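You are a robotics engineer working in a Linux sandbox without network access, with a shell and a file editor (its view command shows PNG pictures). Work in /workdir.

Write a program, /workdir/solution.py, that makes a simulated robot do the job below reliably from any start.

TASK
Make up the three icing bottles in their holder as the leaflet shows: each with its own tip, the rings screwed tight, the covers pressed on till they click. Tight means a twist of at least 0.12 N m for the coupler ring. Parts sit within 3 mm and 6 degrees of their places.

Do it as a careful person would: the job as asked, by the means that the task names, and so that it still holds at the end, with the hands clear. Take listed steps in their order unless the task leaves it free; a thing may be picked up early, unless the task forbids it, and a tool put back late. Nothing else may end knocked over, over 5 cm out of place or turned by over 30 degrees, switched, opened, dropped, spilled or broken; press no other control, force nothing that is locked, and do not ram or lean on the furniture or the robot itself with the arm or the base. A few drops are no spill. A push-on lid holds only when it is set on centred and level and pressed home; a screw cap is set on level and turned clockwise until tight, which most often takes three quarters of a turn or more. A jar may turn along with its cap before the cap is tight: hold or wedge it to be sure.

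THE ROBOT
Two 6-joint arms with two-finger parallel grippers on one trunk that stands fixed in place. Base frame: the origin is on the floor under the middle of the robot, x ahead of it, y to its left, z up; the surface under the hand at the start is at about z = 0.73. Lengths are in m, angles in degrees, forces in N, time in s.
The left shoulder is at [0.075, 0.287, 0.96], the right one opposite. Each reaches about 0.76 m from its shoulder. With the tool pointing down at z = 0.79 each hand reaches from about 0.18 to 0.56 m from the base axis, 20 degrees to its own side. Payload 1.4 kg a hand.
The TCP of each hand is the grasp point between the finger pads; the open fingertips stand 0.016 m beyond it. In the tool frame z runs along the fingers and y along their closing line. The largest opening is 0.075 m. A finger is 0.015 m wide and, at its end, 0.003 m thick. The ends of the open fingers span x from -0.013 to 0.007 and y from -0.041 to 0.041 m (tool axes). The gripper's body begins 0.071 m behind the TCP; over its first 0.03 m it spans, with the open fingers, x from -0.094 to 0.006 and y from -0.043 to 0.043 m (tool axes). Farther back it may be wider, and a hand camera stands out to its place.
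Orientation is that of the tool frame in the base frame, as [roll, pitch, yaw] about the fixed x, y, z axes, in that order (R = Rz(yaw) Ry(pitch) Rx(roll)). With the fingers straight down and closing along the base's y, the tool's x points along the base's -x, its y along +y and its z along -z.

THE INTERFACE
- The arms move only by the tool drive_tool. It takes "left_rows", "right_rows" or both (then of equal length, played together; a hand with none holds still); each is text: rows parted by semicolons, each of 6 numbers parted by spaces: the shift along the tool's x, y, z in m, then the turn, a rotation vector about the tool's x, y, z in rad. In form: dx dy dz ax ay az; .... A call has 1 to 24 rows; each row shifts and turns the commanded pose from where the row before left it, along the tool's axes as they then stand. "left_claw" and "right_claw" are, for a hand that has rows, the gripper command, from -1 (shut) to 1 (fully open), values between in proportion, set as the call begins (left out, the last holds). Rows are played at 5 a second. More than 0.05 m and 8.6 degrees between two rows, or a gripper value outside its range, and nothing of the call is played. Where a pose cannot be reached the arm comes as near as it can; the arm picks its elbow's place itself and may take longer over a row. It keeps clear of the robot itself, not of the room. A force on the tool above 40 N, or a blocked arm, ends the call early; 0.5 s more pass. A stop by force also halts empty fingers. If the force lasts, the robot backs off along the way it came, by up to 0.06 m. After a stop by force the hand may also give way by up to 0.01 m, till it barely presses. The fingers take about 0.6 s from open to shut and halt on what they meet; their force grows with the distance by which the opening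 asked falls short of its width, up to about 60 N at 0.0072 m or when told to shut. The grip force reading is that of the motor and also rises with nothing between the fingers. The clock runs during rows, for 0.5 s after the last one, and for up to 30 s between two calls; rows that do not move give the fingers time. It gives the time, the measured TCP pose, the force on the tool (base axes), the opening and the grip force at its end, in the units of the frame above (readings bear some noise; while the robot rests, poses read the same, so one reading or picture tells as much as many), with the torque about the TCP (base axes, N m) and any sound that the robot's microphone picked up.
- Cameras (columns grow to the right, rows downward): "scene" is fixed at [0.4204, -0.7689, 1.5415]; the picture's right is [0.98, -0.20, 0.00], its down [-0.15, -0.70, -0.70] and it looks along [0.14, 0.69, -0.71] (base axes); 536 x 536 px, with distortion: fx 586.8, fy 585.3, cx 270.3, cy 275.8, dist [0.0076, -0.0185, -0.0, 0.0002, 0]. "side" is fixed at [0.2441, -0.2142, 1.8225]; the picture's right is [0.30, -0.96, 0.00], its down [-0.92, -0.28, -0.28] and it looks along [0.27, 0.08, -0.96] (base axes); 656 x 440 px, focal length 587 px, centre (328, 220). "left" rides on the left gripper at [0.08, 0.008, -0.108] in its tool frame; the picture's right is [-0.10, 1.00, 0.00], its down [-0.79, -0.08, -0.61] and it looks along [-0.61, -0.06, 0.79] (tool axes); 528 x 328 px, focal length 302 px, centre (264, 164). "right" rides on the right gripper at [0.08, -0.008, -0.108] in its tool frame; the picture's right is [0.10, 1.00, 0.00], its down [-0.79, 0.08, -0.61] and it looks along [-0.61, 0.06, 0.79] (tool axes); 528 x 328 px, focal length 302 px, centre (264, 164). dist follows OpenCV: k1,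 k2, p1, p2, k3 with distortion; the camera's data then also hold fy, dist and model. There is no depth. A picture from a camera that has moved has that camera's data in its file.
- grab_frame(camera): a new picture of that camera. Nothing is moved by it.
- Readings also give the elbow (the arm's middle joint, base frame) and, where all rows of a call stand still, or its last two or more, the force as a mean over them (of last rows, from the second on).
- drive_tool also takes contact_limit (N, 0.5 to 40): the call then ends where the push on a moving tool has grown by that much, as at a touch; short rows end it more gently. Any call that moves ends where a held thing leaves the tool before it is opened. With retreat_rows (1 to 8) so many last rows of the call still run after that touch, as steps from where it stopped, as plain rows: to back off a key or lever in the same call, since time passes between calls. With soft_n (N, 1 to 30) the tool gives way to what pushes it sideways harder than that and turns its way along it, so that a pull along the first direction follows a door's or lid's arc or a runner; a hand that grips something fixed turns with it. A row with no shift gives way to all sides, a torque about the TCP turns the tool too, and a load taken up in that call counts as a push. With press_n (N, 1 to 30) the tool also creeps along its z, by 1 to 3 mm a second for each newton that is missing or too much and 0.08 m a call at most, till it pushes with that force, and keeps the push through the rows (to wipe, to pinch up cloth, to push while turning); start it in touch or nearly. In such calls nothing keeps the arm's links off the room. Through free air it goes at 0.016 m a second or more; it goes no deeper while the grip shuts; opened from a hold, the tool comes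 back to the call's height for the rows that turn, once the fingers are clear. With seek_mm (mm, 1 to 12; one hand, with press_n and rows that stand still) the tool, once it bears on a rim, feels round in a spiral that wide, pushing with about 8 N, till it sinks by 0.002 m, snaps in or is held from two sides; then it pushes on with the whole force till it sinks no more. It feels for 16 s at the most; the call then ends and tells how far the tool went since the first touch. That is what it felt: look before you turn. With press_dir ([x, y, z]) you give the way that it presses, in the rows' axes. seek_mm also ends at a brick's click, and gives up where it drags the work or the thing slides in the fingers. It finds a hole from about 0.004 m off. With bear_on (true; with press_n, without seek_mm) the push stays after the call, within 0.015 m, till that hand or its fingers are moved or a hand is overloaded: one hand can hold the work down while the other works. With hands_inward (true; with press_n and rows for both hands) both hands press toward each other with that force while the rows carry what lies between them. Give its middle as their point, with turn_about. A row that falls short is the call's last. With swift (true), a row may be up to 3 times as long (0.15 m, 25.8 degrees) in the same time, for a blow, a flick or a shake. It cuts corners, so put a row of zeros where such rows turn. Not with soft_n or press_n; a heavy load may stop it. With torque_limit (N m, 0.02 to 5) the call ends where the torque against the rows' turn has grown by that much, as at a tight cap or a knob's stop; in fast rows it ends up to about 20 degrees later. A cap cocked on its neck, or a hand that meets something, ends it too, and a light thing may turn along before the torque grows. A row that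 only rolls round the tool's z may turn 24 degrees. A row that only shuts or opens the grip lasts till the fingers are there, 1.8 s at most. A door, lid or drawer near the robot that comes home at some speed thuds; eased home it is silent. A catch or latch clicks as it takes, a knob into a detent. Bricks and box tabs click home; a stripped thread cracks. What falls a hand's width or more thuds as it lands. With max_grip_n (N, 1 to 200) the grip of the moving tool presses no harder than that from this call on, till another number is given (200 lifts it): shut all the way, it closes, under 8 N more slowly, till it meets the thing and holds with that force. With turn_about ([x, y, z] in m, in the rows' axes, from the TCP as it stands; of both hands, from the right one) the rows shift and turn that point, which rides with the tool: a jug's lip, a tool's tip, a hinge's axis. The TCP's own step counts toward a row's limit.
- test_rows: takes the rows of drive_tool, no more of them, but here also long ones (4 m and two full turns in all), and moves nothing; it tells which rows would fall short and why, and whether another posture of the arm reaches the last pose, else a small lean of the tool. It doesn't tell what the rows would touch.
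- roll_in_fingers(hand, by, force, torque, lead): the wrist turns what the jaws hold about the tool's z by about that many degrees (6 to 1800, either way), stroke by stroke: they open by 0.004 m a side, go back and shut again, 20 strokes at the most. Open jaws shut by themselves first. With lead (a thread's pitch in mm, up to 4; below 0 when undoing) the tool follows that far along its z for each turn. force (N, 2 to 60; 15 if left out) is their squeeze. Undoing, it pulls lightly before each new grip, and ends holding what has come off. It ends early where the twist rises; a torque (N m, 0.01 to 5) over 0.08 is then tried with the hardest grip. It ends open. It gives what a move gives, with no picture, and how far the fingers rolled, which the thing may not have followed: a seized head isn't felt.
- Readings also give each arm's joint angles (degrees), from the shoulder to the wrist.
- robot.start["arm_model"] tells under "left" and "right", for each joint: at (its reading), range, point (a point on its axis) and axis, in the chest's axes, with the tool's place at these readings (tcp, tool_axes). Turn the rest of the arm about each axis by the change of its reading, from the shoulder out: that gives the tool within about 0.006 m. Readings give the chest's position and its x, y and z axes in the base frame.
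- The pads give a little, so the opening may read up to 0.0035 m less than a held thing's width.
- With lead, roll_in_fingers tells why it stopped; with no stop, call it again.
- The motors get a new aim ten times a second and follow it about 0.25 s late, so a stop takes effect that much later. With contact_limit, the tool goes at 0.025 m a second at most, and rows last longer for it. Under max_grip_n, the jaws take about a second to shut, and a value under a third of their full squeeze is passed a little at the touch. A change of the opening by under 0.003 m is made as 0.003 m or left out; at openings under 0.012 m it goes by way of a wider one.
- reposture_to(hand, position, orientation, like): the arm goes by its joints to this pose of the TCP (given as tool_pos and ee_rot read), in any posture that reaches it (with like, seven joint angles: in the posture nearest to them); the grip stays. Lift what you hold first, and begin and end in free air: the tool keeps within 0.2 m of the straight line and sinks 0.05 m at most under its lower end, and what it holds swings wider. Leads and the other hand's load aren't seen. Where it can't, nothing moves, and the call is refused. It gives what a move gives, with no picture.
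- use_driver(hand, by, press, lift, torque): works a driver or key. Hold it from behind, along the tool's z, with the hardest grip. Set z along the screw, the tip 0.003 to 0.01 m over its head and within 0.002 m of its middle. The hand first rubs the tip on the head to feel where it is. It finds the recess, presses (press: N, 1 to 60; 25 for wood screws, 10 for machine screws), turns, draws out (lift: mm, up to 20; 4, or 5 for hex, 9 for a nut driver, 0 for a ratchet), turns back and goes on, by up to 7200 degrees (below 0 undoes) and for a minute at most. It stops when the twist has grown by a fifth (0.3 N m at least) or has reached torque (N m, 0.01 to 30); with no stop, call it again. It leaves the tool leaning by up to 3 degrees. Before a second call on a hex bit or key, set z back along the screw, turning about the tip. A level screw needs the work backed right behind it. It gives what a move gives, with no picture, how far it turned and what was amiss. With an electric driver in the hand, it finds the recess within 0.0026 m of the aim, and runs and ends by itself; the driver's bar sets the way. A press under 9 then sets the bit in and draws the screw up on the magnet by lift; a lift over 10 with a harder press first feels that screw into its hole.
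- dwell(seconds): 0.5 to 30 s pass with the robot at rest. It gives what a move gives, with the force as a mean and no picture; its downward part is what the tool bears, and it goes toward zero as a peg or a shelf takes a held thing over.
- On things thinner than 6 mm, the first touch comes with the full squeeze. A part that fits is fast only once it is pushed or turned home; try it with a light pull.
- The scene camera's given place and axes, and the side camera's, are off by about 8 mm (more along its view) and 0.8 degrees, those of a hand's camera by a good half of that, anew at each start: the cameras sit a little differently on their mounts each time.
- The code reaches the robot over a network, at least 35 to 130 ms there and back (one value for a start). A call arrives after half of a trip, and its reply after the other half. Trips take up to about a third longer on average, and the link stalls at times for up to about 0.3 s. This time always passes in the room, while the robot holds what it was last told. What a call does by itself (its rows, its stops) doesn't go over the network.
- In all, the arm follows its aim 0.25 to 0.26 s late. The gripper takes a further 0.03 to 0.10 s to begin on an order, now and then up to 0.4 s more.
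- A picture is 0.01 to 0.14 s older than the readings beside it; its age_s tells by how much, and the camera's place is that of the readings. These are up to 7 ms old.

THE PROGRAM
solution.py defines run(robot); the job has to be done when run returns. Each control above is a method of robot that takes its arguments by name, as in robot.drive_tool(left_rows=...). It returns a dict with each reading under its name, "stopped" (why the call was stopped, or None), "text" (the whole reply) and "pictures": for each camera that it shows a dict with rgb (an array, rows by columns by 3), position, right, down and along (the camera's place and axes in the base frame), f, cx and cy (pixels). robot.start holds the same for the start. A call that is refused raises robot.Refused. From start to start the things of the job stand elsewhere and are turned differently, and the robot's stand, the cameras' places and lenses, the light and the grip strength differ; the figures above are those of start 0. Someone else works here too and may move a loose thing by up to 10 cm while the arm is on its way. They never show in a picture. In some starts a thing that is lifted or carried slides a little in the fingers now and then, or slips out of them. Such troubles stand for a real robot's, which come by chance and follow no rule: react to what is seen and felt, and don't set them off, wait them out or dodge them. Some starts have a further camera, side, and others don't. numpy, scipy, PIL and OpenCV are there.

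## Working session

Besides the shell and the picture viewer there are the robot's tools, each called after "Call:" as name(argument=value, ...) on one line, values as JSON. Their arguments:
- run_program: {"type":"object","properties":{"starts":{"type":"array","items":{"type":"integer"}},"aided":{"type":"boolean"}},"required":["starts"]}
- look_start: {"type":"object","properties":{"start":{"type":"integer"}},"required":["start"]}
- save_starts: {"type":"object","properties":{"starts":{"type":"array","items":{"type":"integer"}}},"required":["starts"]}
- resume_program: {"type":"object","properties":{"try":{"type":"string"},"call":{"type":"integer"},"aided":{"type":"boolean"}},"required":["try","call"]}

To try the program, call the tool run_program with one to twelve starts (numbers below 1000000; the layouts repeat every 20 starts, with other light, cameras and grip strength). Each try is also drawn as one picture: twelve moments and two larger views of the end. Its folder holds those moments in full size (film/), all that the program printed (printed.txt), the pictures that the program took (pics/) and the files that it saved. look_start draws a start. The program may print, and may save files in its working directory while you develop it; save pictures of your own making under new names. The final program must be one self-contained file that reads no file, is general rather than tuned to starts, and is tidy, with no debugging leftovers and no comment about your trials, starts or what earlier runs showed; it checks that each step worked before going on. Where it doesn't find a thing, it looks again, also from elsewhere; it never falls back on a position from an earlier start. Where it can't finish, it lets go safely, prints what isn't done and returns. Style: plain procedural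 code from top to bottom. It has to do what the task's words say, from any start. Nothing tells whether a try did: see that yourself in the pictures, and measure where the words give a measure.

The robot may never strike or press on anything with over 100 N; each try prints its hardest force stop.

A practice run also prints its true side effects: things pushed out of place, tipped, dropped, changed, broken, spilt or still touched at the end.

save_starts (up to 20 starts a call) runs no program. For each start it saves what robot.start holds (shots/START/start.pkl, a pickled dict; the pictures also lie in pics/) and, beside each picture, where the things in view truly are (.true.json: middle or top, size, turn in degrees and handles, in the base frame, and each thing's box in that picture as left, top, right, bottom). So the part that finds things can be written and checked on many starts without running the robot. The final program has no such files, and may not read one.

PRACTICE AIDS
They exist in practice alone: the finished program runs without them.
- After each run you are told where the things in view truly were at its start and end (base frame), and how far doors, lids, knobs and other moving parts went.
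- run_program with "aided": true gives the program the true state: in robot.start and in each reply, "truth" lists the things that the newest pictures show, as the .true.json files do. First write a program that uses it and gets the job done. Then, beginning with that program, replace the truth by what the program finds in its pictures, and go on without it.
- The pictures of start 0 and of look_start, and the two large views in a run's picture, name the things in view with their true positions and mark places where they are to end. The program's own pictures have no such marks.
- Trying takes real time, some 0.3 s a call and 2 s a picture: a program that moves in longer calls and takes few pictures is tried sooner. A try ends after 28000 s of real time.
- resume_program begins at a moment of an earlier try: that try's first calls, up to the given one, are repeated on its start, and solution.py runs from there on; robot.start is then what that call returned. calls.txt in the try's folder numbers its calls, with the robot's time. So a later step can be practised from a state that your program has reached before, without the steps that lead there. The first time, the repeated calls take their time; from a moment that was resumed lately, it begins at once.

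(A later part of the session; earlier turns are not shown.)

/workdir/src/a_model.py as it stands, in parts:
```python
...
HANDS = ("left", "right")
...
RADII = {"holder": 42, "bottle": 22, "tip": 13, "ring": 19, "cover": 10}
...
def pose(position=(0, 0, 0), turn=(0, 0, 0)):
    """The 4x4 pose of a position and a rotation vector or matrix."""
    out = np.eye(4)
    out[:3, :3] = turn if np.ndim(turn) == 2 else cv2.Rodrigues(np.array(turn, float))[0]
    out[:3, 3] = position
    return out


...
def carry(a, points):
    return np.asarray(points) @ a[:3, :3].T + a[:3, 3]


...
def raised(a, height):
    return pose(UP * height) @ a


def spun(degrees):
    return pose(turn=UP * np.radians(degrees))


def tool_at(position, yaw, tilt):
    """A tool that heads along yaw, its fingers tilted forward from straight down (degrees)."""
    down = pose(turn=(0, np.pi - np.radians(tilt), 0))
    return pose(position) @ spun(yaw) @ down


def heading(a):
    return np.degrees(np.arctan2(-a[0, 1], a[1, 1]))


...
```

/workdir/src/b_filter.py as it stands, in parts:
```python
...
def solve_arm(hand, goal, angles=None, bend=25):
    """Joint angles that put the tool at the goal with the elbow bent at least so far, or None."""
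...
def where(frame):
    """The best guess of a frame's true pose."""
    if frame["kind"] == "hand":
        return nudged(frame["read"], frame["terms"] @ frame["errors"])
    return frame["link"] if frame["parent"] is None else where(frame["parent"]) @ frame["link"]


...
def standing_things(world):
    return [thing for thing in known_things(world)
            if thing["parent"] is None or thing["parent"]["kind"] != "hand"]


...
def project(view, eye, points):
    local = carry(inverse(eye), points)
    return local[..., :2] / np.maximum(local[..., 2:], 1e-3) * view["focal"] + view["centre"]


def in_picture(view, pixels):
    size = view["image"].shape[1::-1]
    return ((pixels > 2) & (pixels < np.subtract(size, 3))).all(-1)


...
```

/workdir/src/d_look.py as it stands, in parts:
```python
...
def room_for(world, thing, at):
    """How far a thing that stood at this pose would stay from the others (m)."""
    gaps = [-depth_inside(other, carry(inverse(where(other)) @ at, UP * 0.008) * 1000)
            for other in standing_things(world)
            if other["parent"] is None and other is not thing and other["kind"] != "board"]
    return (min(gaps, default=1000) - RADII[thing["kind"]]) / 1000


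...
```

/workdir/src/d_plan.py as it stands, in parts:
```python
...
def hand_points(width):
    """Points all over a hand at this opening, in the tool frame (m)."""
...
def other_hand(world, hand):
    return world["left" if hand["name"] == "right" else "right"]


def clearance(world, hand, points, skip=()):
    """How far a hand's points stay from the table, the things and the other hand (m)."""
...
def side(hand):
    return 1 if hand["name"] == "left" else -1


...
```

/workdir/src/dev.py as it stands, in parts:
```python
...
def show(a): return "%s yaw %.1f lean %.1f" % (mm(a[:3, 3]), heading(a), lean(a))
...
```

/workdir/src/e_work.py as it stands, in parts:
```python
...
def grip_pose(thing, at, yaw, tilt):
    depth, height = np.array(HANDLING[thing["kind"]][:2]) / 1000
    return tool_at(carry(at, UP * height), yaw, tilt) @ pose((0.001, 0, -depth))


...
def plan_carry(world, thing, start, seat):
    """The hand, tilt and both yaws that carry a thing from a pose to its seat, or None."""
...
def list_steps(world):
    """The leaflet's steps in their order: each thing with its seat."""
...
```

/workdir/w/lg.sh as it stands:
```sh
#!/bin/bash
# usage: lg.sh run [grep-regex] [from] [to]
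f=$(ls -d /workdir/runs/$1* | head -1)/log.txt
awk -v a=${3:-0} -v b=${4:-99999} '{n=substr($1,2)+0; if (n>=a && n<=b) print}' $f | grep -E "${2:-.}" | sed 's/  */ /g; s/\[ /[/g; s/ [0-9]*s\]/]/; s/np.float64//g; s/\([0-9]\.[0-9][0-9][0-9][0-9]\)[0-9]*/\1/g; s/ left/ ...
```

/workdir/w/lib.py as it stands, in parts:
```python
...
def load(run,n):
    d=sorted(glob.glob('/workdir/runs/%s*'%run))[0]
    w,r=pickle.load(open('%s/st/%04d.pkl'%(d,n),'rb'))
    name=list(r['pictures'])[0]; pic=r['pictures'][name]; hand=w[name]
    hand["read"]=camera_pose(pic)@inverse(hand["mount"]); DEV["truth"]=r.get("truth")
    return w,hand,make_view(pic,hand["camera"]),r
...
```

```bash
cd /workdir && for r in 025_start200 025_start205 025_start212 025_start203 025_start206 036_start212 036_start321 036_start409; do echo "== $r"; W=170 w/lg.sh $r "TROUBLE|FAULT|find " | awk 'NR>14' | head -14; done
```

```text
== 025_start200
[21] find (0) cover 2 beat 0.16 -> {} c2 est [447.3 -285.8 748. ] lean 0.0 true-est [-0.3 0.8 0. ] yaw 180.0 tilt 0
[43] find (0) holder beat 0.66 -> {} ho est [532. 35. 761.] lean 0.0 true-est [0. 0. 0.] yaw -90.0 tilt 0
[68] find (0) holder beat 0.60 -> {} ho est [532. 35. 761.] lean 0.0 true-est [-0. -0. 0.] yaw -90.0 tilt 0
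[174] find (0) silver tip beat 0.59 -> {} st est [447. -149.9 758.8] lean 0.0 true-est [-0. -0.1 0.2] yaw -90.0 tilt 0
[180] find (0) silver tip beat 0.58 -> {} st est [447. -149.9 758.8] lean 0.0 true-est [0. -0.1 0.2] yaw -90.0 tilt 0
[226] FAULT drop silver tip
[230] TROUBLE the silver tip slipped out
[235] find (0) silver tip beat 0.00 -> 0.63 st est [446.9 -148.5 758.8] lean 0.0 true-est [1.1 -0.5 0.2] yaw -98.0 tilt 0
[246] find (0) ring 3 beat 0.54 -> {} r3 est [596.5 -220.2 745.8] lean 0.0 true-est [0.5 0.2 0.2] yaw 180.0 tilt 0
[286] FAULT drop gold tip
[290] TROUBLE the gold tip slipped out
[329] TROUBLE the gold tip is not to be found
[367] TROUBLE the gold tip is not to be found
[405] TROUBLE the gold tip is not to be found
== 025_start205
[21] find (0) silver tip beat 0.66 -> {} st est [446.8 -149.4 759. ] lean 0.0 true-est [0.2 -0.6 0. ] yaw -90.0 tilt 0
[23] find (0) silver tip beat 0.59 -> {} st est [446.5 -149.2 759. ] lean 0.0 true-est [0.5 -0.8 0. ] yaw -90.0 tilt 0
[23] find (0) cover 3 beat 0.00 -> 0.86 c3 est [446.2 -285.3 748. ] lean 0.0 true-est [0.8 0.3 0. ] yaw 180.0 tilt 0
[25] find (0) silver tip beat 0.64 -> {} st est [446.5 -149.2 759. ] lean 0.0 true-est [0.5 -0.8 0. ] yaw -90.0 tilt 0
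[29] find (0) holder beat 0.67 -> {} ho est [532. 35. 761.] lean 0.0 true-est [0. 0. 0.] yaw -90.0 tilt 0
[29] find (0) pink bottle beat 0.65 -> {} pb est [581.6 335.3 793.5] lean 0.0 true-est [0.4 -0.3 -0.5] yaw -84.0 tilt 0
[31] find (0) pink bottle beat 0.57 -> {} pb est [581.7 335.5 793.5] lean 0.0 true-est [0.3 -0.5 -0.5] yaw -84.0 tilt 0
[38] find (0) black tip beat 0.46 -> {} bt est [521.4 -150. 759. ] lean 0.0 true-est [0.6 0. 0. ] yaw -90.0 tilt 0
[70] find (0) pink bottle beat 0.46 -> {} pb est [582.1 335.3 793.5] lean 0.0 true-est [-0.1 -0.3 -0.5] yaw -84.0 tilt 0
[169] find (0) silver tip beat 0.45 -> {} st est [446.8 -149.4 758.9] lean 0.0 true-est [0.2 -0.6 0.1] yaw -90.0 tilt 0
[174] find (0) silver tip beat 0.42 -> {} st est [446.8 -149.4 758.9] lean 0.0 true-est [0.2 -0.6 0.1] yaw -90.0 tilt 0
[174] FAULT drop black tip
[178] TROUBLE the black tip slipped out
[215] TROUBLE the black tip is not to be found
== 025_start212
[29] find (0) holder beat 0.67 -> {} ho est [532. 35. 761.] lean 0.0 true-est [-0. 0. 0.] yaw -90.0 tilt 0
[31] find (0) pink bottle beat 0.52 -> {} pb est [581.5 335. 793.5] lean 0.0 true-est [0.5 0. -0.5] yaw -84.0 tilt 0
[38] find (0) black tip beat 0.52 -> {} bt est [521.7 -149.9 759. ] lean 0.0 true-est [0.3 -0.1 0. ] yaw -90.0 tilt 0
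[41] find (0) black tip beat 0.62 -> {} bt est [521.6 -149.9 759. ] lean 0.0 true-est [0.4 -0.1 0. ] yaw -90.0 tilt 0
[68] find (0) ring 3 beat 0.65 -> {} r3 est [521.7 -220.2 746. ] lean 0.0 true-est [0.3 0.2 -0. ] yaw 180.0 tilt 0
[184] TROUBLE the black tip slipped out
[227] TROUBLE the black tip is not to be found
[269] TROUBLE the black tip is not to be found
[311] TROUBLE the black tip is not to be found
[353] TROUBLE the black tip is not to be found
[395] TROUBLE the black tip is not to be found
[437] TROUBLE the black tip is not to be found
== 025_start203
[21] find (0) cover 3 beat 0.00 -> 0.91 c3 est [447. -285.7 748. ] lean 0.0 true-est [-0. 0.7 0. ] yaw 180.0 tilt 0
[26] FAULT handover yellow bottle
[38] FAULT drop yellow bottle
[41] TROUBLE the yellow bottle slipped out
[47] find (0) pink bottle beat 0.60 -> {} pb est [581.2 334.9 793.5] lean 0.0 true-est [0.8 0.1 -0.5] yaw -84.0 tilt 0
[47] find (0) yellow bottle beat 0.00 -> 0.87 yb est [471.4 335.1 793.5] lean 0.0 true-est [0.6 -0.1 -0.5] yaw -76.0 tilt 0
[53] find (0) pink bottle beat 0.59 -> {} pb est [581.3 335. 793.5] lean 0.0 true-est [0.7 0. -0.5] yaw -84.0 tilt 0
[61] find (0) ring 2 beat 0.53 -> 0.81 r2 est [599. -222. 745.9] lean 0.0 true-est [-2. 2. 0.1] yaw 180.0 tilt 0
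[61] find (0) black tip beat 0.59 -> {} bt est [521.6 -149.7 758.9] lean 0.0 true-est [0.4 -0.3 0.1] yaw -90.0 tilt 0
[64] find (0) black tip beat 0.62 -> {} bt est [521.6 -149.7 758.9] lean 0.0 true-est [0.4 -0.3 0.1] yaw -90.0 tilt 0
[91] find (0) pink bottle beat 0.60 -> {} pb est [581.6 335. 793.4] lean 0.0 true-est [0.4 0. -0.4] yaw -84.0 tilt 0
[143] find (0) ring 2 beat 0.67 -> {} r2 est [597.9 -221.3 745.9] lean 0.0 true-est [-0.9 1.3 0.1] yaw 180.0 tilt 0
[199] find (0) silver tip beat 0.66 -> {} st est [446.9 -149.7 758.8] lean 0.0 true-est [0.1 -0.3 0.2] yaw -90.0 tilt 0
[204] find (0) silver tip beat 0.66 -> {} st est [447. -149.8 758.8] lean 0.0 true-est [0. -0.2 0.2] yaw -90.0 tilt 0
== 025_start206
[37] find (0) holder beat 0.65 -> {} ho est [532. 35. 761.] lean 0.0 true-est [-0. 0. 0.] yaw -90.0 tilt 0
[39] find (0) black tip beat 0.63 -> {} bt est [521.7 -149.6 759. ] lean 0.0 true-est [0.3 -0.4 0. ] yaw -90.0 tilt 0
[42] find (0) black tip beat 0.64 -> {} bt est [521.7 -149.6 759. ] lean 0.0 true-est [0.3 -0.4 0. ] yaw -90.0 tilt 0
[70] find (0) pink bottle beat 0.66 -> {} pb est [582. 335.1 793.5] lean 0.0 true-est [-0. -0.1 -0.5] yaw -84.0 tilt 0
[85] FAULT drop green bottle
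[88] TROUBLE the green bottle slipped out
[94] find (0) green bottle beat 0.00 -> 0.80 gb est [542.2 235.3 793.5] lean 0.0 true-est [-0.2 -0.3 -0.5] yaw -99.0 tilt 0
[193] find (0) silver tip beat 0.57 -> {} st est [447. -150. 758.9] lean 0.0 true-est [-0. 0. 0.1] yaw -90.0 tilt 0
[201] find (0) silver tip beat 0.59 -> {} st est [447. -150.1 758.9] lean 0.0 true-est [-0. 0.1 0.1] yaw -90.0 tilt 0
[265] find (0) ring 2 beat 0.64 -> {} r2 est [446.9 -220.2 745.9] lean 0.0 true-est [0.1 0.2 0.1] yaw 180.0 tilt 0
[649] FAULT drop ring 2
[653] TROUBLE the ring 2 slipped out
[662] find (0) ring 2 beat 0.00 -> 0.92 r2 est [447.9 -215.4 745.9] lean 0.0 true-est [0.1 -0.6 0.1] yaw 180.0 tilt 0
[854] FAULT drop cover 3
== 036_start212
[31] find (0) pink bottle beat 0.54 -> {} pb est [582.1 335.7 793.5] lean 0.0 true-est [-0.1 -0.7 -0.5] yaw -84.0 tilt 0
[40] find (0) black tip beat 0.54 -> {} bt est [521.4 -150.2 759. ] lean 0.0 true-est [0.6 0.2 0. ] yaw -90.0 tilt 0
[84] find (0) pink bottle beat 0.51 -> {} pb est [582.3 335.5 793.5] lean 0.0 true-est [-0.3 -0.5 -0.5] yaw -84.0 tilt 0
[186] find (0) silver tip beat 0.67 -> {} st est [447. -149.9 759. ] lean 0.0 true-est [-0. -0.1 0. ] yaw -90.0 tilt 0
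[193] find (0) silver tip beat 0.57 -> {} st est [446.9 -150. 758.9] lean 0.0 true-est [0.1 -0. 0.1] yaw -90.0 tilt 0
[219] find (0) holder beat 0.66 -> {} ho est [532. 35. 761.] lean 0.0 true-est [0. 0. 0.] yaw -90.0 tilt 0
[239] TROUBLE the silver tip slipped out
[281] TROUBLE the silver tip is not to be found
[321] TROUBLE the silver tip is not to be found
[361] TROUBLE the silver tip is not to be found
[401] TROUBLE the silver tip is not to be found
[441] TROUBLE the silver tip is not to be found
[481] TROUBLE the silver tip is not to be found
== 036_start321
[25] find (0) silver tip beat 0.66 -> {} st est [446.8 -149.4 759. ] lean 0.0 true-est [0.2 -0.6 0. ] yaw -90.0 tilt 0
[43] find (0) black tip beat 0.60 -> {} bt est [521.5 -149.7 759. ] lean 0.0 true-est [0.5 -0.3 0. ] yaw -90.0 tilt 0
[44] find (0) green bottle beat 0.60 -> {} gb est [542.3 235.4 793.5] lean 0.0 true-est [-0.3 -0.4 -0.5] yaw -99.0 tilt 0
[79] find (0) pink bottle beat 0.57 -> {} pb est [582.1 335.2 793.4] lean 0.0 true-est [-0.1 -0.2 -0.4] yaw -84.0 tilt 0
[175] find (0) silver tip beat 0.67 -> {} st est [447. -149.9 758.9] lean 0.0 true-est [0. -0.1 0.1] yaw -90.0 tilt 0
[181] find (0) silver tip beat 0.59 -> {} st est [446.9 -149.9 758.8] lean 0.0 true-est [0.1 -0.1 0.2] yaw -90.0 tilt 0
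[224] find (0) holder beat 0.61 -> {} ho est [532. 35. 761.] lean 0.0 true-est [0. 0. 0.] yaw -90.0 tilt 0
[314] TROUBLE the ring 2 slipped out
[320] find (0) ring 2 beat 0.00 -> 0.89 r2 est [588.2 -222. 745.8] lean 0.0 true-est [-0.2 0. 0.2] yaw -173.0 tilt 0
[913] find (0) holder beat 0.48 -> {} ho est [531. 34. 761.] lean 0.0 true-est [0. 0. 0.] yaw -90.0 tilt 0
== 036_start409
[31] find (0) pink bottle beat 0.55 -> {} pb est [581.4 334.7 793.5] lean 0.0 true-est [0.6 0.3 -0.5] yaw -84.0 tilt 0
[43] find (0) black tip beat 0.53 -> {} bt est [521.6 -150. 759. ] lean 0.0 true-est [0.4 0. 0. ] yaw -90.0 tilt 0
[181] find (0) silver tip beat 0.51 -> {} st est [447. -149.6 758.9] lean 0.0 true-est [-0. -0.4 0.1] yaw -90.0 tilt 0
[188] find (0) silver tip beat 0.49 -> {} st est [447. -149.6 758.8] lean 0.0 true-est [0. -0.4 0.2] yaw -90.0 tilt 0
[265] find (0) gold tip beat 0.21 -> {} gt est [596.5 -150.2 758.8] lean 0.0 true-est [5.5 87.2 0.2] yaw -90.0 tilt 0
[265] TROUBLE the gold tip is not where it was
[269] find (0) gold tip beat 0.00 -> 0.77 gt est [601.7 -63.4 758.9] lean 0.0 true-est [0.3 0.4 0.1] yaw -90.0 tilt 0
[270] TROUBLE no hand can take the gold tip to its place
[270] TROUBLE no hand can take the gold tip to its place
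[270] TROUBLE no hand can take the gold tip to its place
[270] TROUBLE no hand can take the gold tip to its place
[270] TROUBLE no hand can take the gold tip to its place
[270] TROUBLE no hand can take the gold tip to its place
```

View /workdir/start0/pics/000_scene.png

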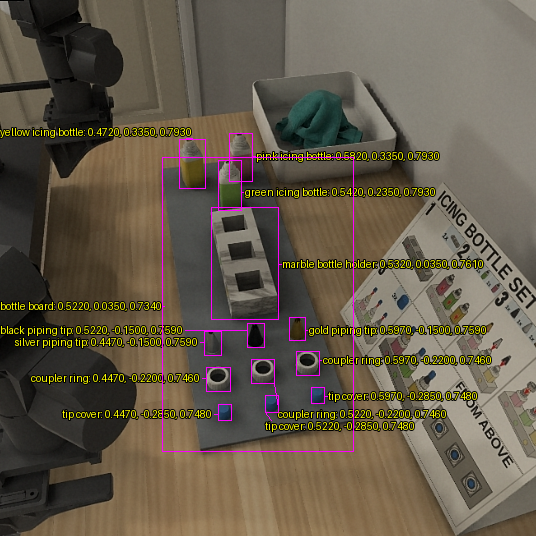

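```bash
cd /workdir && cat > w/t26.py <<'E'
import glob,pickle,sys
for run in sorted(glob.glob('runs/025*')+glob.glob('runs/027*')+glob.glob('runs/036*')+glob.glob('runs/037*')):
    seen={}
    for f in sorted(glob.glob(run+'/st/*.pkl')):
        try: w,r=pickle.load(open(f,'rb'))
        except Exception as e: continue
        for t in r.get('truth') or []:
            if t['tilt']>25:
                k=(t['name'],round(t['centre'][0],2),round(t['centre'][1],2),round(t['tilt']/5))
                seen.setdefault(k,[t,[]])[1].append(int(f[-8:-4]))
    for k,(t,ns) in seen.items(): print(run[5:],{a:t[a] for a in ('name','centre','yaw','tilt','foot_top_z')},ns[:8],len(ns))
print(t)
E
python3 w/t26.py
```

```text
Traceback (most recent call last):
  File "/workdir/w/t26.py", line 8, in <module>
    if t['tilt']>25:
       ~^^^^^^^^
KeyError: 'tilt'
```

```bash
cd /workdir && sed -i "s/if t\['tilt'\]>25/if t.get('tilt',0)>25/" w/t26.py && python3 w/t26.py | cut -c1-260
```

```text
025_start200 {'name': 'gold piping tip', 'centre': [0.551, -0.164, 0.747], 'yaw': -69.0, 'tilt': 103, 'foot_top_z': [0.725, 0.769]} [294, 296, 298, 300, 303, 306, 308, 311] 96
025_start203 {'name': 'tip cover', 'centre': [0.472, -0.302, 0.748], 'yaw': 41.0, 'tilt': 180, 'foot_top_z': [0.738, 0.758]} [965, 967, 969, 971, 975, 977, 984] 7
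025_start203 {'name': 'tip cover', 'centre': [0.527, 0.032, 0.915], 'yaw': 101.0, 'tilt': 180, 'foot_top_z': [0.905, 0.925]} [986, 989, 990, 1010, 1011, 1013, 1014, 1032] 78
025_start203 {'name': 'tip cover', 'centre': [0.537, 0.036, 0.899], 'yaw': 101.0, 'tilt': 178, 'foot_top_z': [0.889, 0.91]} [1066, 1067] 2
025_start203 {'name': 'tip cover', 'centre': [0.435, 0.055, 0.765], 'yaw': 101.0, 'tilt': 179, 'foot_top_z': [0.755, 0.775]} [1071, 1074, 1075] 3
025_start203 {'name': 'tip cover', 'centre': [0.44, 0.06, 0.748], 'yaw': 101.0, 'tilt': 178, 'foot_top_z': [0.738, 0.759]} [1085, 1086, 1096, 1098, 1104] 5
025_start203 {'name': 'tip cover', 'centre': [0.536, 0.03, 0.899], 'yaw': 101.0, 'tilt': 179, 'foot_top_z': [0.889, 0.909]} [1174, 1175, 1232, 1233, 1276, 1277, 1351, 1352] 16
025_start203 {'name': 'tip cover', 'centre': [0.439, 0.007, 0.767], 'yaw': 100.0, 'tilt': 179, 'foot_top_z': [0.757, 0.777]} [1179, 1182, 1183, 1191, 1192, 1204, 1206, 1281] 29
025_start203 {'name': 'tip cover', 'centre': [0.439, 0.002, 0.765], 'yaw': 100.0, 'tilt': 180, 'foot_top_z': [0.755, 0.775]} [1213, 1425, 1532] 3
025_start203 {'name': 'tip cover', 'centre': [0.534, 0.029, 0.905], 'yaw': 121.0, 'tilt': 177, 'foot_top_z': [0.894, 0.915]} [1249, 1250, 1571, 1572, 1588, 1589] 6
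025_start203 {'name': 'tip cover', 'centre': [0.443, 0.005, 0.768], 'yaw': 137.0, 'tilt': 177, 'foot_top_z': [0.758, 0.779]} [1608, 1612, 1613, 1624, 1625] 5
025_start205 {'name': 'black piping tip', 'centre': [0.475, -0.171, 0.747], 'yaw': -50.0, 'tilt': 103, 'foot_top_z': [0.725, 0.769]} [182, 184, 186, 188, 190, 192, 195, 197] 96
025_start206 {'name': 'tip cover', 'centre': [0.544, -0.286, 0.748], 'yaw': -2.0, 'tilt': 180, 'foot_top_z': [0.738, 0.758]} [862, 866, 868, 874] 4
025_start206 {'name': 'tip cover', 'centre': [0.527, -0.048, 0.911], 'yaw': 18.0, 'tilt': 180, 'foot_top_z': [0.901, 0.921]} [876, 879, 880, 899, 900, 982, 983, 1003] 47
025_start206 {'name': 'tip cover', 'centre': [0.535, -0.048, 0.899], 'yaw': 19.0, 'tilt': 178, 'foot_top_z': [0.889, 0.91]} [896, 897, 1019, 1020, 1046, 1047, 1102, 1103] 18
025_start206 {'name': 'tip cover', 'centre': [0.534, -0.047, 0.899], 'yaw': 18.0, 'tilt': 177, 'foot_top_z': [0.889, 0.91]} [910, 911, 913, 914, 927, 928, 930, 931] 8
025_start206 {'name': 'tip cover', 'centre': [0.537, -0.047, 0.899], 'yaw': 19.0, 'tilt': 177, 'foot_top_z': [0.888, 0.91]} [940, 941] 2
025_start206 {'name': 'tip cover', 'centre': [0.439, -0.031, 0.763], 'yaw': 18.0, 'tilt': 177, 'foot_top_z': [0.753, 0.774]} [945] 1
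025_start206 {'name': 'tip cover', 'centre': [0.439, -0.031, 0.757], 'yaw': 18.0, 'tilt': 178, 'foot_top_z': [0.747, 0.768]} [948, 949, 958, 959, 969, 971, 977, 1051] 37
025_start206 {'name': 'tip cover', 'centre': [0.527, -0.044, 0.912], 'yaw': -10.0, 'tilt': 179, 'foot_top_z': [0.902, 0.923]} [979, 1087, 1347, 1348] 4
025_start206 {'name': 'tip cover', 'centre': [0.538, -0.045, 0.899], 'yaw': -42.0, 'tilt': 179, 'foot_top_z': [0.889, 0.909]} [1145, 1146, 1254, 1255, 1358, 1359] 6
025_start212 {'name': 'black piping tip', 'centre': [0.495, -0.121, 0.747], 'yaw': 173.0, 'tilt': 103, 'foot_top_z': [0.725, 0.769]} [188, 190, 193, 196, 198, 200, 203, 206] 96
027_start321 {'name': 'gold piping tip', 'centre': [0.681, -0.152, 0.739], 'yaw': 36.0, 'tilt': 103, 'foot_top_z': [0.717, 0.761]} [270, 272, 274, 276, 278, 281, 284, 287] 96
036_start212 {'name': 'silver piping tip', 'centre': [0.463, -0.094, 0.747], 'yaw': -27.0, 'tilt': 103, 'foot_top_z': [0.725, 0.769]} [244, 246, 248, 250, 253, 256, 258, 261] 96
{'name': 'bottle board', 'centre': [0.522, 0.035, 0.734], 'size': [0.74, 0.24, 0.008], 'yaw': -90.0, 'tilt': 0, 'foot_top_z': [0.73, 0.738]}
```

```bash
cd /workdir && cat > w/t27.py <<'E'
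exec(open('/workdir/w/lib.py').read())
w,hand,view,r=load('036_start212',244)
hand=w['right']; print(hand['limits'], hand['zero'])
import time
for x,y in [(0.32,-0.2),(0.36,-0.2),(0.42,-0.3),(0.42,-0.2),(0.42,-0.1),(0.42,0),(0.42,0.1),(0.5,-0.3),(0.5,-0.2),(0.55,-0.15),(0.6,-0.15),(0.68,-0.15)]:
    row=[]
    for yaw in range(-135,136,15):
        ok=[t for t in range(-35,51,5) if all(solve_arm(hand,tool_at((x,y,0.755+h),yaw,t),bend=45) is not None for h in (0,0.04))]
        row.append('%d:%s'%(yaw,'%d..%d'%(ok[0],ok[-1]) if ok else '-'))
    print(x,y,' '.join(row))
E
time python3 w/t27.py
```

```text
[[-142.  167.]
 [ -82.  112.]
 [   8.  169.]
 [ -82.   82.]
 [   8.  172.]
 [-112.  112.]] [-38.5   3.9 103.   72.6  90.9 -38.4]
0.32 -0.2 -135:- -120:- -105:-35..-15 -90:-35..15 -75:-35..35 -60:-35..50 -45:-35..50 -30:-35..50 -15:-35..50 0:-35..50 15:-35..45 30:-35..45 45:-35..50 60:-35..50 75:-35..50 90:-35..50 105:-35..50 120:-35..30 135:-35..10
0.36 -0.2 -135:- -120:- -105:-35..-10 -90:-35..15 -75:-35..40 -60:-35..50 -45:-35..50 -30:-35..50 -15:-35..50 0:-30..50 15:-30..50 30:-30..50 45:-30..50 60:-35..50 75:-35..50 90:-35..50 105:-35..50 120:-35..30 135:-35..5
0.42 -0.3 -135:- -120:-35..-5 -105:-35..25 -90:-35..45 -75:-35..50 -60:-35..50 -45:-30..50 -30:-25..50 -15:-20..50 0:-20..50 15:-20..50 30:-25..50 45:-30..50 60:-35..50 75:-35..50 90:-35..45 105:-35..25 120:-35..-5 135:-
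0.42 -0.2 -135:- -120:- -105:-35..-10 -90:-35..25 -75:-35..45 -60:-35..50 -45:-35..50 -30:-30..50 -15:-20..50 0:-20..50 15:-20..50 30:-20..50 45:-20..50 60:-25..50 75:-35..50 90:-35..50 105:-35..50 120:-35..25 135:-35..-5
0.42 -0.1 -135:- -120:- -105:- -90:-35..-5 -75:-35..25 -60:-35..50 -45:-35..50 -30:-25..50 -15:-20..50 0:-15..50 15:-10..50 30:-10..50 45:-15..50 60:-15..50 75:-20..50 90:-30..50 105:-35..50 120:-35..50 135:-35..25
0.42 0 -135:- -120:- -105:- -90:- -75:-35..5 -60:-35..35 -45:-35..50 -30:-10..50 -15:-5..50 0:0..50 15:0..50 30:5..50 45:5..50 60:0..50 75:0..50 90:0..50 105:-10..50 120:-25..50 135:-35..45
0.42 0.1 -135:- -120:- -105:- -90:- -75:- -60:-35..-20 -45:- -30:- -15:30..50 0:20..50 15:20..50 30:20..50 45:20..50 60:20..50 75:20..50 90:20..50 105:25..50 120:40..50 135:-
0.5 -0.3 -135:- -120:-35..-10 -105:-35..25 -90:-35..50 -75:-35..50 -60:-20..50 -45:-10..50 -30:-5..50 -15:-5..50 0:-5..50 15:-5..50 30:-5..50 45:-10..50 60:-20..50 75:-35..50 90:-35..50 105:-35..25 120:-35..-10 135:-
0.5 -0.2 -135:- -120:- -105:-35..-5 -90:-35..30 -75:-35..50 -60:-25..50 -45:-10..50 -30:-5..50 -15:-5..50 0:0..50 15:0..50 30:0..50 45:-5..50 60:-10..50 75:-15..50 90:-30..50 105:-35..50 120:-35..20 135:-35..-20
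0.55 -0.15 -135:- -120:- -105:-35..-30 -90:-35..5 -75:- -60:15..50 -45:15..50 -30:15..50 -15:15..50 0:15..50 15:15..50 30:15..50 45:15..50 60:15..50 75:15..50 90:15..50 105:- 120:-35..5 135:-35..-5
0.6 -0.15 -135:- -120:- -105:-35..-25 -90:- -75:- -60:- -45:40..50 -30:30..50 -15:25..50 0:25..50 15:25..50 30:25..50 45:25..50 60:30..50 75:35..50 90:- 105:- 120:- 135:-35..-20
0.68 -0.15 -135:- -120:- -105:- -90:- -75:- -60:- -45:- -30:- -15:50..50 0:45..50 15:45..50 30:45..50 45:50..50 60:- 75:- 90:- 105:- 120:- 135:-
real	0m15.451s
user	0m15.246s
sys	0m0.125s
```

```bash
cd /workdir && cat > w/t28.py <<'E'
exec(open('/workdir/w/lib.py').read())
# crops round the fallen part in the search pictures
cases=[('025_start200','gold',294),('025_start205','black',182),('025_start212','black',188),('027_start321','gold',270),('036_start212','silver',244),('025_start203','cover',965),('025_start206','cover',862)]
rows=[]
for run,word,first in cases:
    d=sorted(glob.glob('/workdir/runs/%s*'%run))[0]
    ns=sorted(int(f[-8:-4]) for f in glob.glob(d+'/st/*.pkl')); ns=[n for n in ns if n>=first][:16]
    ims=[]
    for n in ns:
        w,hand,view,r=load(run,n)
        T=[t for t in r['truth'] if word in t['name'] and t.get('tilt',0)>25]
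        if not T: continue
        u=project(view,where(hand['camera']),np.array([T[0]['centre']]))[0]
        if not in_picture(view,u): continue
        rgb=list(r['pictures'].values())[0]['rgb']
        im=np.pad(rgb,((40,40),(40,40),(0,0)))[int(u[1]):int(u[1])+80,int(u[0]):int(u[0])+80]
        im=cv2.resize(im,None,fx=2,fy=2,interpolation=cv2.INTER_CUBIC)[::-1,::-1].copy()
        cv2.putText(im,str(n)+hand['name'][0],(2,12),0,.4,(255,255,0),1); ims.append(im)
    ims=ims[:8]
    while len(ims)<8: ims.append(ims[0]*0)
    rows.append(np.hstack(ims))
cv2.imwrite('w/m.png',np.vstack(rows)[:,:,::-1])
E
python3 w/t28.py
```

```text
(no output)
```

View /workdir/w/m.png

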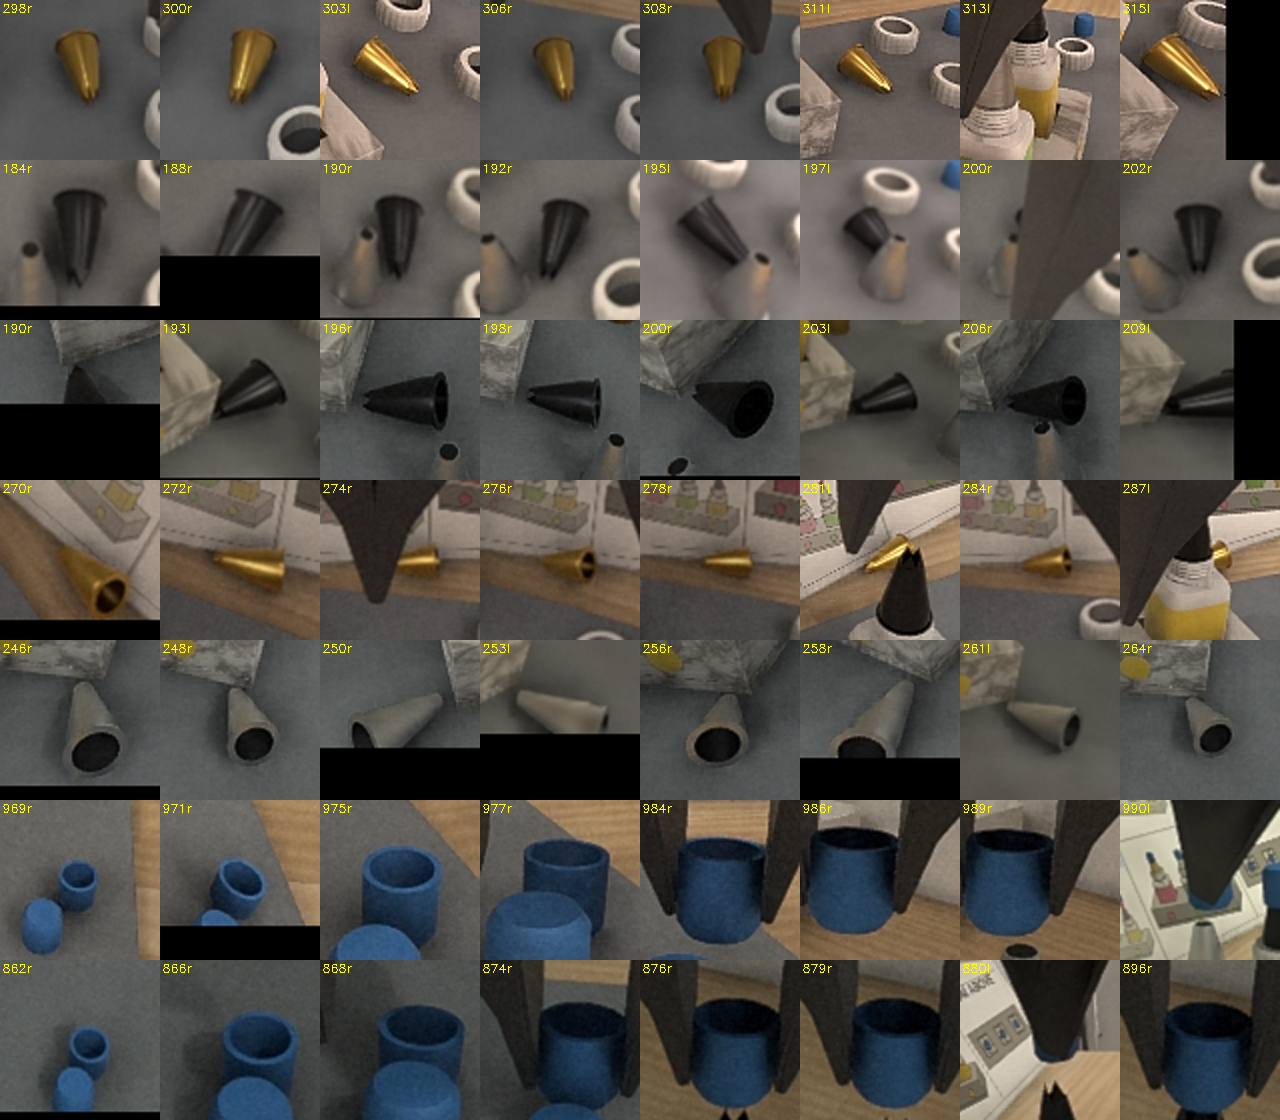

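```bash
cd /workdir && grep -h -B3 "is not where it was" runs/02[3-6]*/log.txt runs/036*/log.txt 2>/dev/null | grep -E "find|TROUBLE" | sed 's/  */ /g' | cut -c1-170 | head -50
cat > w/t29.py <<'E'
exec(open('/workdir/w/lib.py').read())
w,hand,view,r=load('036_start409',269)
w['gold tip'].update(known=True,link=pose((.602,-.063,.738)))
thing=w['gold tip']; at=where(thing)
for name in HANDS:
  hand=w[name]
  o=other_hand(w,hand); o['read']=tool_at((0.32, 0.37 * side(o), 0.95), -5 * side(o), 20)
  for bend in (45,25):
    for rise in (0,.008,.016):
      for extra in (22,12):
        best=[]
        for yaw in range(-130,131,10):
            for tilt in range(-35,61,5):
                g=raised(grip_pose(thing,at,yaw,tilt),rise)
                pts=carry(g,hand_points((26+extra)/1000))
                room=clearance(w,hand,pts,[thing['name']])
                if room>0.002 and solve_arm(hand,raised(g,.03),bend=bend) is not None: best.append((round(room*1000),yaw,tilt))
        print(name,bend,rise,extra,len(best),sorted(best)[::-1][:5])
E
time python3 w/t29.py
```

```text
[671 1070s] find (0) ring 1 beat 0.19 -> 0.80 r1 est [ 527.9 -190.3 745.7] lean 0.0 true-est [-0.9 0.3 0.3] yaw -178.0 tilt 0
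[671 1070s] TROUBLE the ring 1 is not where it was
[697 1119s] find (0) ring 2 beat 0.19 -> 0.86 r2 est [ 493.3 -198.5 745.8] lean 0.0 true-est [-0.3 0.5 0.2] yaw -177.0 tilt 0
[697 1119s] TROUBLE the ring 2 is not where it was
[189 260s] find (0) black tip beat 0.20 -> 0.84 bt est [ 551.6 -169.4 759. ] lean 0.0 true-est [ 0.4 -0.6 0. ] yaw -89.0 tilt 0
[189 260s] TROUBLE the black tip is not where it was
[255 366s] find (0) gold tip beat 0.22 -> {} gt est [ 596.4 -149.9 758.9] lean 0.0 true-est [-86.4 -16.1 0.1] yaw -89.0 tilt 0
[255 366s] TROUBLE the gold tip is not where it was
[870 1498s] find (0) cover 1 beat 0.17 -> 0.92 c1 est [ 477.3 -245.6 747.8] lean 0.0 true-est [5.7 2.6 0.2] yaw -177.0 tilt 0
[870 1498s] TROUBLE the cover 1 is not where it was
[981 1729s] find (0) cover 1 beat 0.18 -> 0.89 c1 est [ 534.3 -228.4 747.8] lean 0.0 true-est [0.7 0.4 0.2] yaw -179.0 tilt 0
[981 1729s] TROUBLE the cover 1 is not where it was
[255 365s] find (0) silver tip beat 0.18 -> {} st est [ 447.1 -149.9 758.7] lean 0.0 true-est [-12.1 50.9 0.3] yaw -86.0 tilt 0
[255 365s] TROUBLE the silver tip is not where it was
[1283 2077s] find (0) cover 3 beat 0.50 -> 0.69 c3 est [443.9 -25.1 747.8] lean 0.0 true-est [-0.9 -1.9 0.2] yaw -79.0 tilt 180
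[1283 2077s] TROUBLE the cover 3 is not where it was
[633 1048s] find (0) ring 1 beat 0.19 -> 0.73 r1 est [ 533.4 -232.1 745.8] lean 0.0 true-est [-1.4 0.1 0.2] yaw -176.0 tilt 0
[633 1048s] TROUBLE the ring 1 is not where it was
[780 1365s] find (0) cover 2 beat 0.16 -> 0.86 c2 est [ 548.7 -209.2 747.8] lean 0.0 true-est [-0.7 1.2 0.2] yaw -178.0 tilt 0
[780 1365s] TROUBLE the cover 2 is not where it was
[265 361s] find (0) gold tip beat 0.21 -> {} gt est [ 596.5 -150.2 758.8] lean 0.0 true-est [ 5.5 87.2 0.2] yaw -90.0 tilt 0
[265 361s] TROUBLE the gold tip is not where it was
left 45 0 22 0 []
left 45 0 12 0 []
left 45 0.008 22 0 []
left 45 0.008 12 0 []
left 45 0.016 22 0 []
left 45 0.016 12 0 []
left 25 0 22 0 []
left 25 0 12 0 []
left 25 0.008 22 0 []
left 25 0.008 12 0 []
left 25 0.016 22 0 []
left 25 0.016 12 0 []
right 45 0 22 0 []
right 45 0 12 0 []
right 45 0.008 22 0 []
right 45 0.008 12 0 []
right 45 0.016 22 0 []
right 45 0.016 12 0 []
right 25 0 22 0 []
right 25 0 12 0 []
right 25 0.008 22 0 []
right 25 0.008 12 0 []
right 25 0.016 22 0 []
right 25 0.016 12 0 []
real	0m28.144s
user	0m28.178s
sys	0m0.044s
```

```bash
cd /workdir && cat > w/t29.py <<'E'
exec(open('/workdir/w/lib.py').read())
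w,hand,view,r=load('036_start409',269)
w['gold tip'].update(known=True,link=pose((.602,-.063,.738)))
thing=w['gold tip']; at=where(thing)
for t in standing_things(w): print(t['name'],show(where(t)))
hand=w['right']
o=other_hand(w,hand); o['read']=tool_at((0.32, 0.37 * side(o), 0.95), -5 * side(o), 20)
for rise in (0,.016):
  print('rise',rise)
  for yaw in range(0,131,10):
    row=[]
    for tilt in range(-10,61,5):
        g=raised(grip_pose(thing,at,yaw,tilt),rise)
        pts=carry(g,hand_points(.036))
        room=clearance(w,hand,pts,[thing['name']])
        a=solve_arm(hand,g,bend=8)
        row.append('%4d/%-3s'%(room*1000,'-' if a is None else int(a[2])))
    print('%4d'%yaw,''.join(row))
E
time python3 w/t29.py
```

```text
holder [529.1  32.6 738.1] yaw -0.1 lean 0.0
board [518.3  32.4 729.9] yaw -0.2 lean 0.0
ring 1 [ 443.1 -222.4  738.1] yaw -0.0 lean 0.0
ring 2 [ 593.1 -222.8  738. ] yaw 0.0 lean 0.0
ring 3 [ 518.1 -222.6  738. ] yaw -0.0 lean 0.0
cover 1 [ 442.8 -287.4  738. ] yaw 0.0 lean 0.0
cover 2 [ 517.8 -287.5  738. ] yaw 0.0 lean 0.0
cover 3 [ 592.7 -287.7  738. ] yaw -0.0 lean 0.0
yellow bottle [529.4 -50.5 746.7] yaw -0.0 lean 0.2
black tip [530.2 -49.8 846.4] yaw -0.0 lean 0.1
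green bottle [528.2  32.7 746.7] yaw -0.7 lean 0.3
silver tip [528.4  33.  846.2] yaw -0.7 lean 1.0
pink bottle [529.1 114.6 746.9] yaw -0.2 lean 0.2
gold tip [602. -63. 738.] yaw -0.0 lean 0.0
rise 0
   0    0/-    -1/-    -5/-    -3/-    -3/-    -8/-    -4/-    -6/29   -8/49  -12/61  -12/70  -11/78  -12/84  -12/89  -22/94 
  10    0/-     2/-    -3/-     0/-    -3/-    -6/-     0/-    -6/34   -8/52  -11/64  -11/73   -9/81  -10/87  -11/93  -22/97 
  20    7/-     8/-     8/-     8/-     6/-     4/-     2/-    -1/37  -11/54   -9/66   -9/75  -11/83   -8/89   -9/94  -22/99 
  30    7/-     8/-     8/-     6/-     3/-     1/-    -2/-    -7/36   -7/53  -10/65   -8/75   -8/82   -8/89   -9/94  -22/99 
  40    7/-     7/-     5/-     4/-     3/-     1/-    -2/-    -6/33   -8/51   -8/63   -8/73   -8/80   -9/87   -9/92  -22/96 
  50    6/-     5/-     4/-     2/-     1/-     0/-    -3/-    -7/26   -8/47   -5/59   -7/69   -8/76   -8/83   -9/88  -22/92 
  60    4/-     3/-     2/-     1/-     0/-    -1/-    -2/-    -3/-    -4/40   -5/53   -7/62   -6/70   -7/76   -9/82  -22/86 
  70    3/-     2/-     1/-     0/-     0/-    -1/-    -1/-    -2/-    -3/26   -5/43   -8/53   -9/61   -9/67  -10/72  -22/76 
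  80    2/-     1/-     1/-     0/-     0/-     0/-     0/-    -1/-    -3/-    -5/20   -5/37   -5/45   -6/52   -9/57  -22/62 
  90   -1/-     1/-     1/-     1/-     1/-     1/-     0/-    -1/-    -1/-    -1/-    -1/-     0/-    -1/-    -9/26  -22/32 
 100   -8/-    -8/-    -8/-    -4/-     0/-     0/-     2/-     2/-     2/-     2/-     2/-     1/-     0/-    -9/-   -22/-  
 110   -9/-    -6/-    -5/-    -6/-    -4/-    -3/-     0/-     1/-     2/-     3/-     4/-     5/-     3/-    -1/-   -14/-  
 120   -8/-    -8/-    -8/-    -8/-    -8/-    -9/-    -3/-    -2/-    -1/-     1/-     4/-     5/-     5/-    -1/-   -14/-  
 130   -9/-    -8/-    -8/-   -10/-   -12/-   -13/-    -9/-    -7/-    -4/-     4/-     5/-     5/-     5/-    -1/-   -14/-  
rise 0.016
   0    2/-     2/-    -1/-     0/-     0/-    -5/-    -1/-    -3/26   -4/48   -6/60   -6/70   -6/77   -8/84   -8/90   -8/94 
  10    3/-     6/-     0/-     3/-     0/-    -2/-     2/-    -3/32   -5/51   -6/64   -8/73   -6/81   -8/88   -8/93   -8/98 
  20   15/-    13/-    13/-    12/-     9/-    10/-     8/-    -1/35   -7/53   -7/65   -8/75   -8/82   -8/89   -8/95   -8/99 
  30   13/-    13/-    11/-    10/-     8/-     6/-     0/-    -7/35   -7/53   -8/65   -8/74   -8/82   -8/89   -8/95   -8/99 
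  40   11/-    10/-     8/-     7/-     6/-     2/-    -1/-    -5/31   -8/51   -8/63   -8/72   -8/80   -8/87   -8/92   -8/97 
  50    9/-     7/-     7/-     6/-     4/-     0/-    -3/-    -6/23   -8/46   -4/59   -7/68   -7/76   -6/83   -7/88   -6/93 
  60    7/-     6/-     6/-     5/-     2/-     0/-    -2/-    -1/-    -1/39   -2/52   -1/62   -2/70   -2/76   -4/82   -6/86 
  70    6/-     5/-     5/-     5/-     3/-     2/-     3/-     1/-     0/23    0/42    0/52    0/60   -1/67   -4/72   -6/77 
  80    6/-     5/-     5/-     5/-     5/-     4/-     3/-     2/-     2/-     2/-     2/36    0/45   -1/52   -2/57   -6/62 
  90    4/-     5/-     6/-     6/-     5/-     5/-     5/-     5/-     5/-     4/-     2/-     2/-     2/-     0/25   -6/32 
 100   -8/-    -8/-    -3/-     2/-     3/-     5/-     5/-     5/-     6/-     6/-     6/-     5/-     2/-     0/-    -6/-  
 110   -8/-    -6/-     0/-     0/-     0/-     3/-     4/-     4/-     5/-     5/-     6/-     7/-     7/-     6/-    -1/-  
 120   -9/-    -8/-    -9/-    -6/-    -4/-    -2/-     0/-     0/-     1/-     5/-     7/-     7/-     8/-     9/-     1/-  
 130  -13/-    -9/-   -12/-   -12/-    -9/-    -5/-    -7/-    -7/-    -1/-     7/-     8/-     9/-    10/-    10/-     1/-  
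real	0m2.016s
user	0m2.157s
sys	0m0.040s
```

```bash
cd /workdir && cat > w/mc.py <<'E'
exec(open('/workdir/w/lib.py').read())
def stage(k):
    """the world before step k, everything at its nominal place"""
    w,hand,view,r=load('036_start409',269)
    for n in HANDS:
        h=w[n]; h['read']=tool_at((0.32, 0.37 * side(h), 0.95), -5 * side(h), 20); h['errors']=h['errors']*0; h['held']=None
    def put_(n,x,y,yaw=0,z=.738): w[n].update(parent=None,known=True,link=pose((x,y,z))@spun(yaw))
    put_('holder',.532,.035); put_('board',.522,.035,0,.73)
    put_('pink bottle',.582,.335,6); put_('green bottle',.542,.235,-9); put_('yellow bottle',.472,.335,14)
    for n,x in zip(('gold','black','silver'),(.597,.522,.447)): put_(n+' tip',x,-.15)
    for i,x in zip('123',(.597,.522,.447)): put_('ring '+i,x,-.22); put_('cover '+i,x,-.285)
    w.pop('steps',None); steps=list_steps(w)
    for t,s in steps[:k]: t.update(parent=s['parent'],link=s['link'] if t['kind']!='ring' else pose((0,0,.089)))
    return w,steps[k]
E
cat > w/t30.py <<'E'
exec(open('/workdir/w/mc.py').read())
rng=np.random.default_rng(0)
def fam(w,thing,rise,opening,need,bend):
    at=where(thing)
    yaws=heading(at)+np.arange(-180,181,90) if thing['kind']=='bottle' else range(-130,131,10)
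    for name in ('left','right') if at[1,3]>0 else ('right','left'):
        hand=w[name]; P=hand_points(opening)
        G=np.array([raised(grip_pose(thing,at,y,t),rise) for y in yaws for t in range(-35,56,5)])
        pts=P@G[:,:3,:3].swapaxes(1,2)+G[:,None,:3,3]
        room=clearance(w,hand,pts,[thing['name']])
        for i in np.argsort(-room):
            if room[i]<need: break
            if solve_arm(hand,raised(G[i],.03),bend=bend) is not None: return True
    return False
for k in range(12):
    w,(thing,seat)=stage(k); home=where(thing); c=np.zeros(6,int); bad=[]
    n=0
    while n<30:
        d=rng.uniform(.03,.1); a=rng.uniform(0,2*np.pi); at=pose((d*np.cos(a),d*np.sin(a),0))@home
        R=RADII[thing['kind']]/1000
        if abs(at[0,3]-.522)>.12-R or abs(at[1,3]-.035)>.37-R or room_for(w,thing,at)<0.012: continue
        if thing['kind']=='bottle': at=at@spun(rng.uniform(-15,15))
        n+=1; thing['link']=at
        if plan_carry(w,thing,at,seat): c[0]+=1
        elif fam(w,thing,0,2*R+.022,.003,45): c[1]+=1
        elif fam(w,thing,0,2*R+.012,.002,35): c[2]+=1
        elif fam(w,thing,{'tip':.016,'bottle':.008,'cover':.005,'ring':.003}[thing['kind']],2*R+.012,.002,35): c[3]+=1
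        elif thing['kind']=='tip' and fam(w,thing,.018,.024,.002,35): c[4]+=1
        else: c[5]+=1; bad.append(np.round(at[:2,3],3).tolist())
    print(thing['name'],c,bad,flush=True)
E
time python3 w/t30.py
```

```text
yellow bottle [29  1  0  0  0  0] []
green bottle [27  0  1  1  0  1] [[0.594, 0.279]]
pink bottle [30  0  0  0  0  0] []
black tip [30  0  0  0  0  0] []
silver tip [30  0  0  0  0  0] []
gold tip [28  1  0  1  0  0] []
ring 1 [30  0  0  0  0  0] []
ring 2 [30  0  0  0  0  0] []
ring 3 [30  0  0  0  0  0] []
cover 1 [30  0  0  0  0  0] []
cover 2 [30  0  0  0  0  0] []
cover 3 [30  0  0  0  0  0] []
real	4m31.044s
user	4m5.197s
sys	0m0.410s
```

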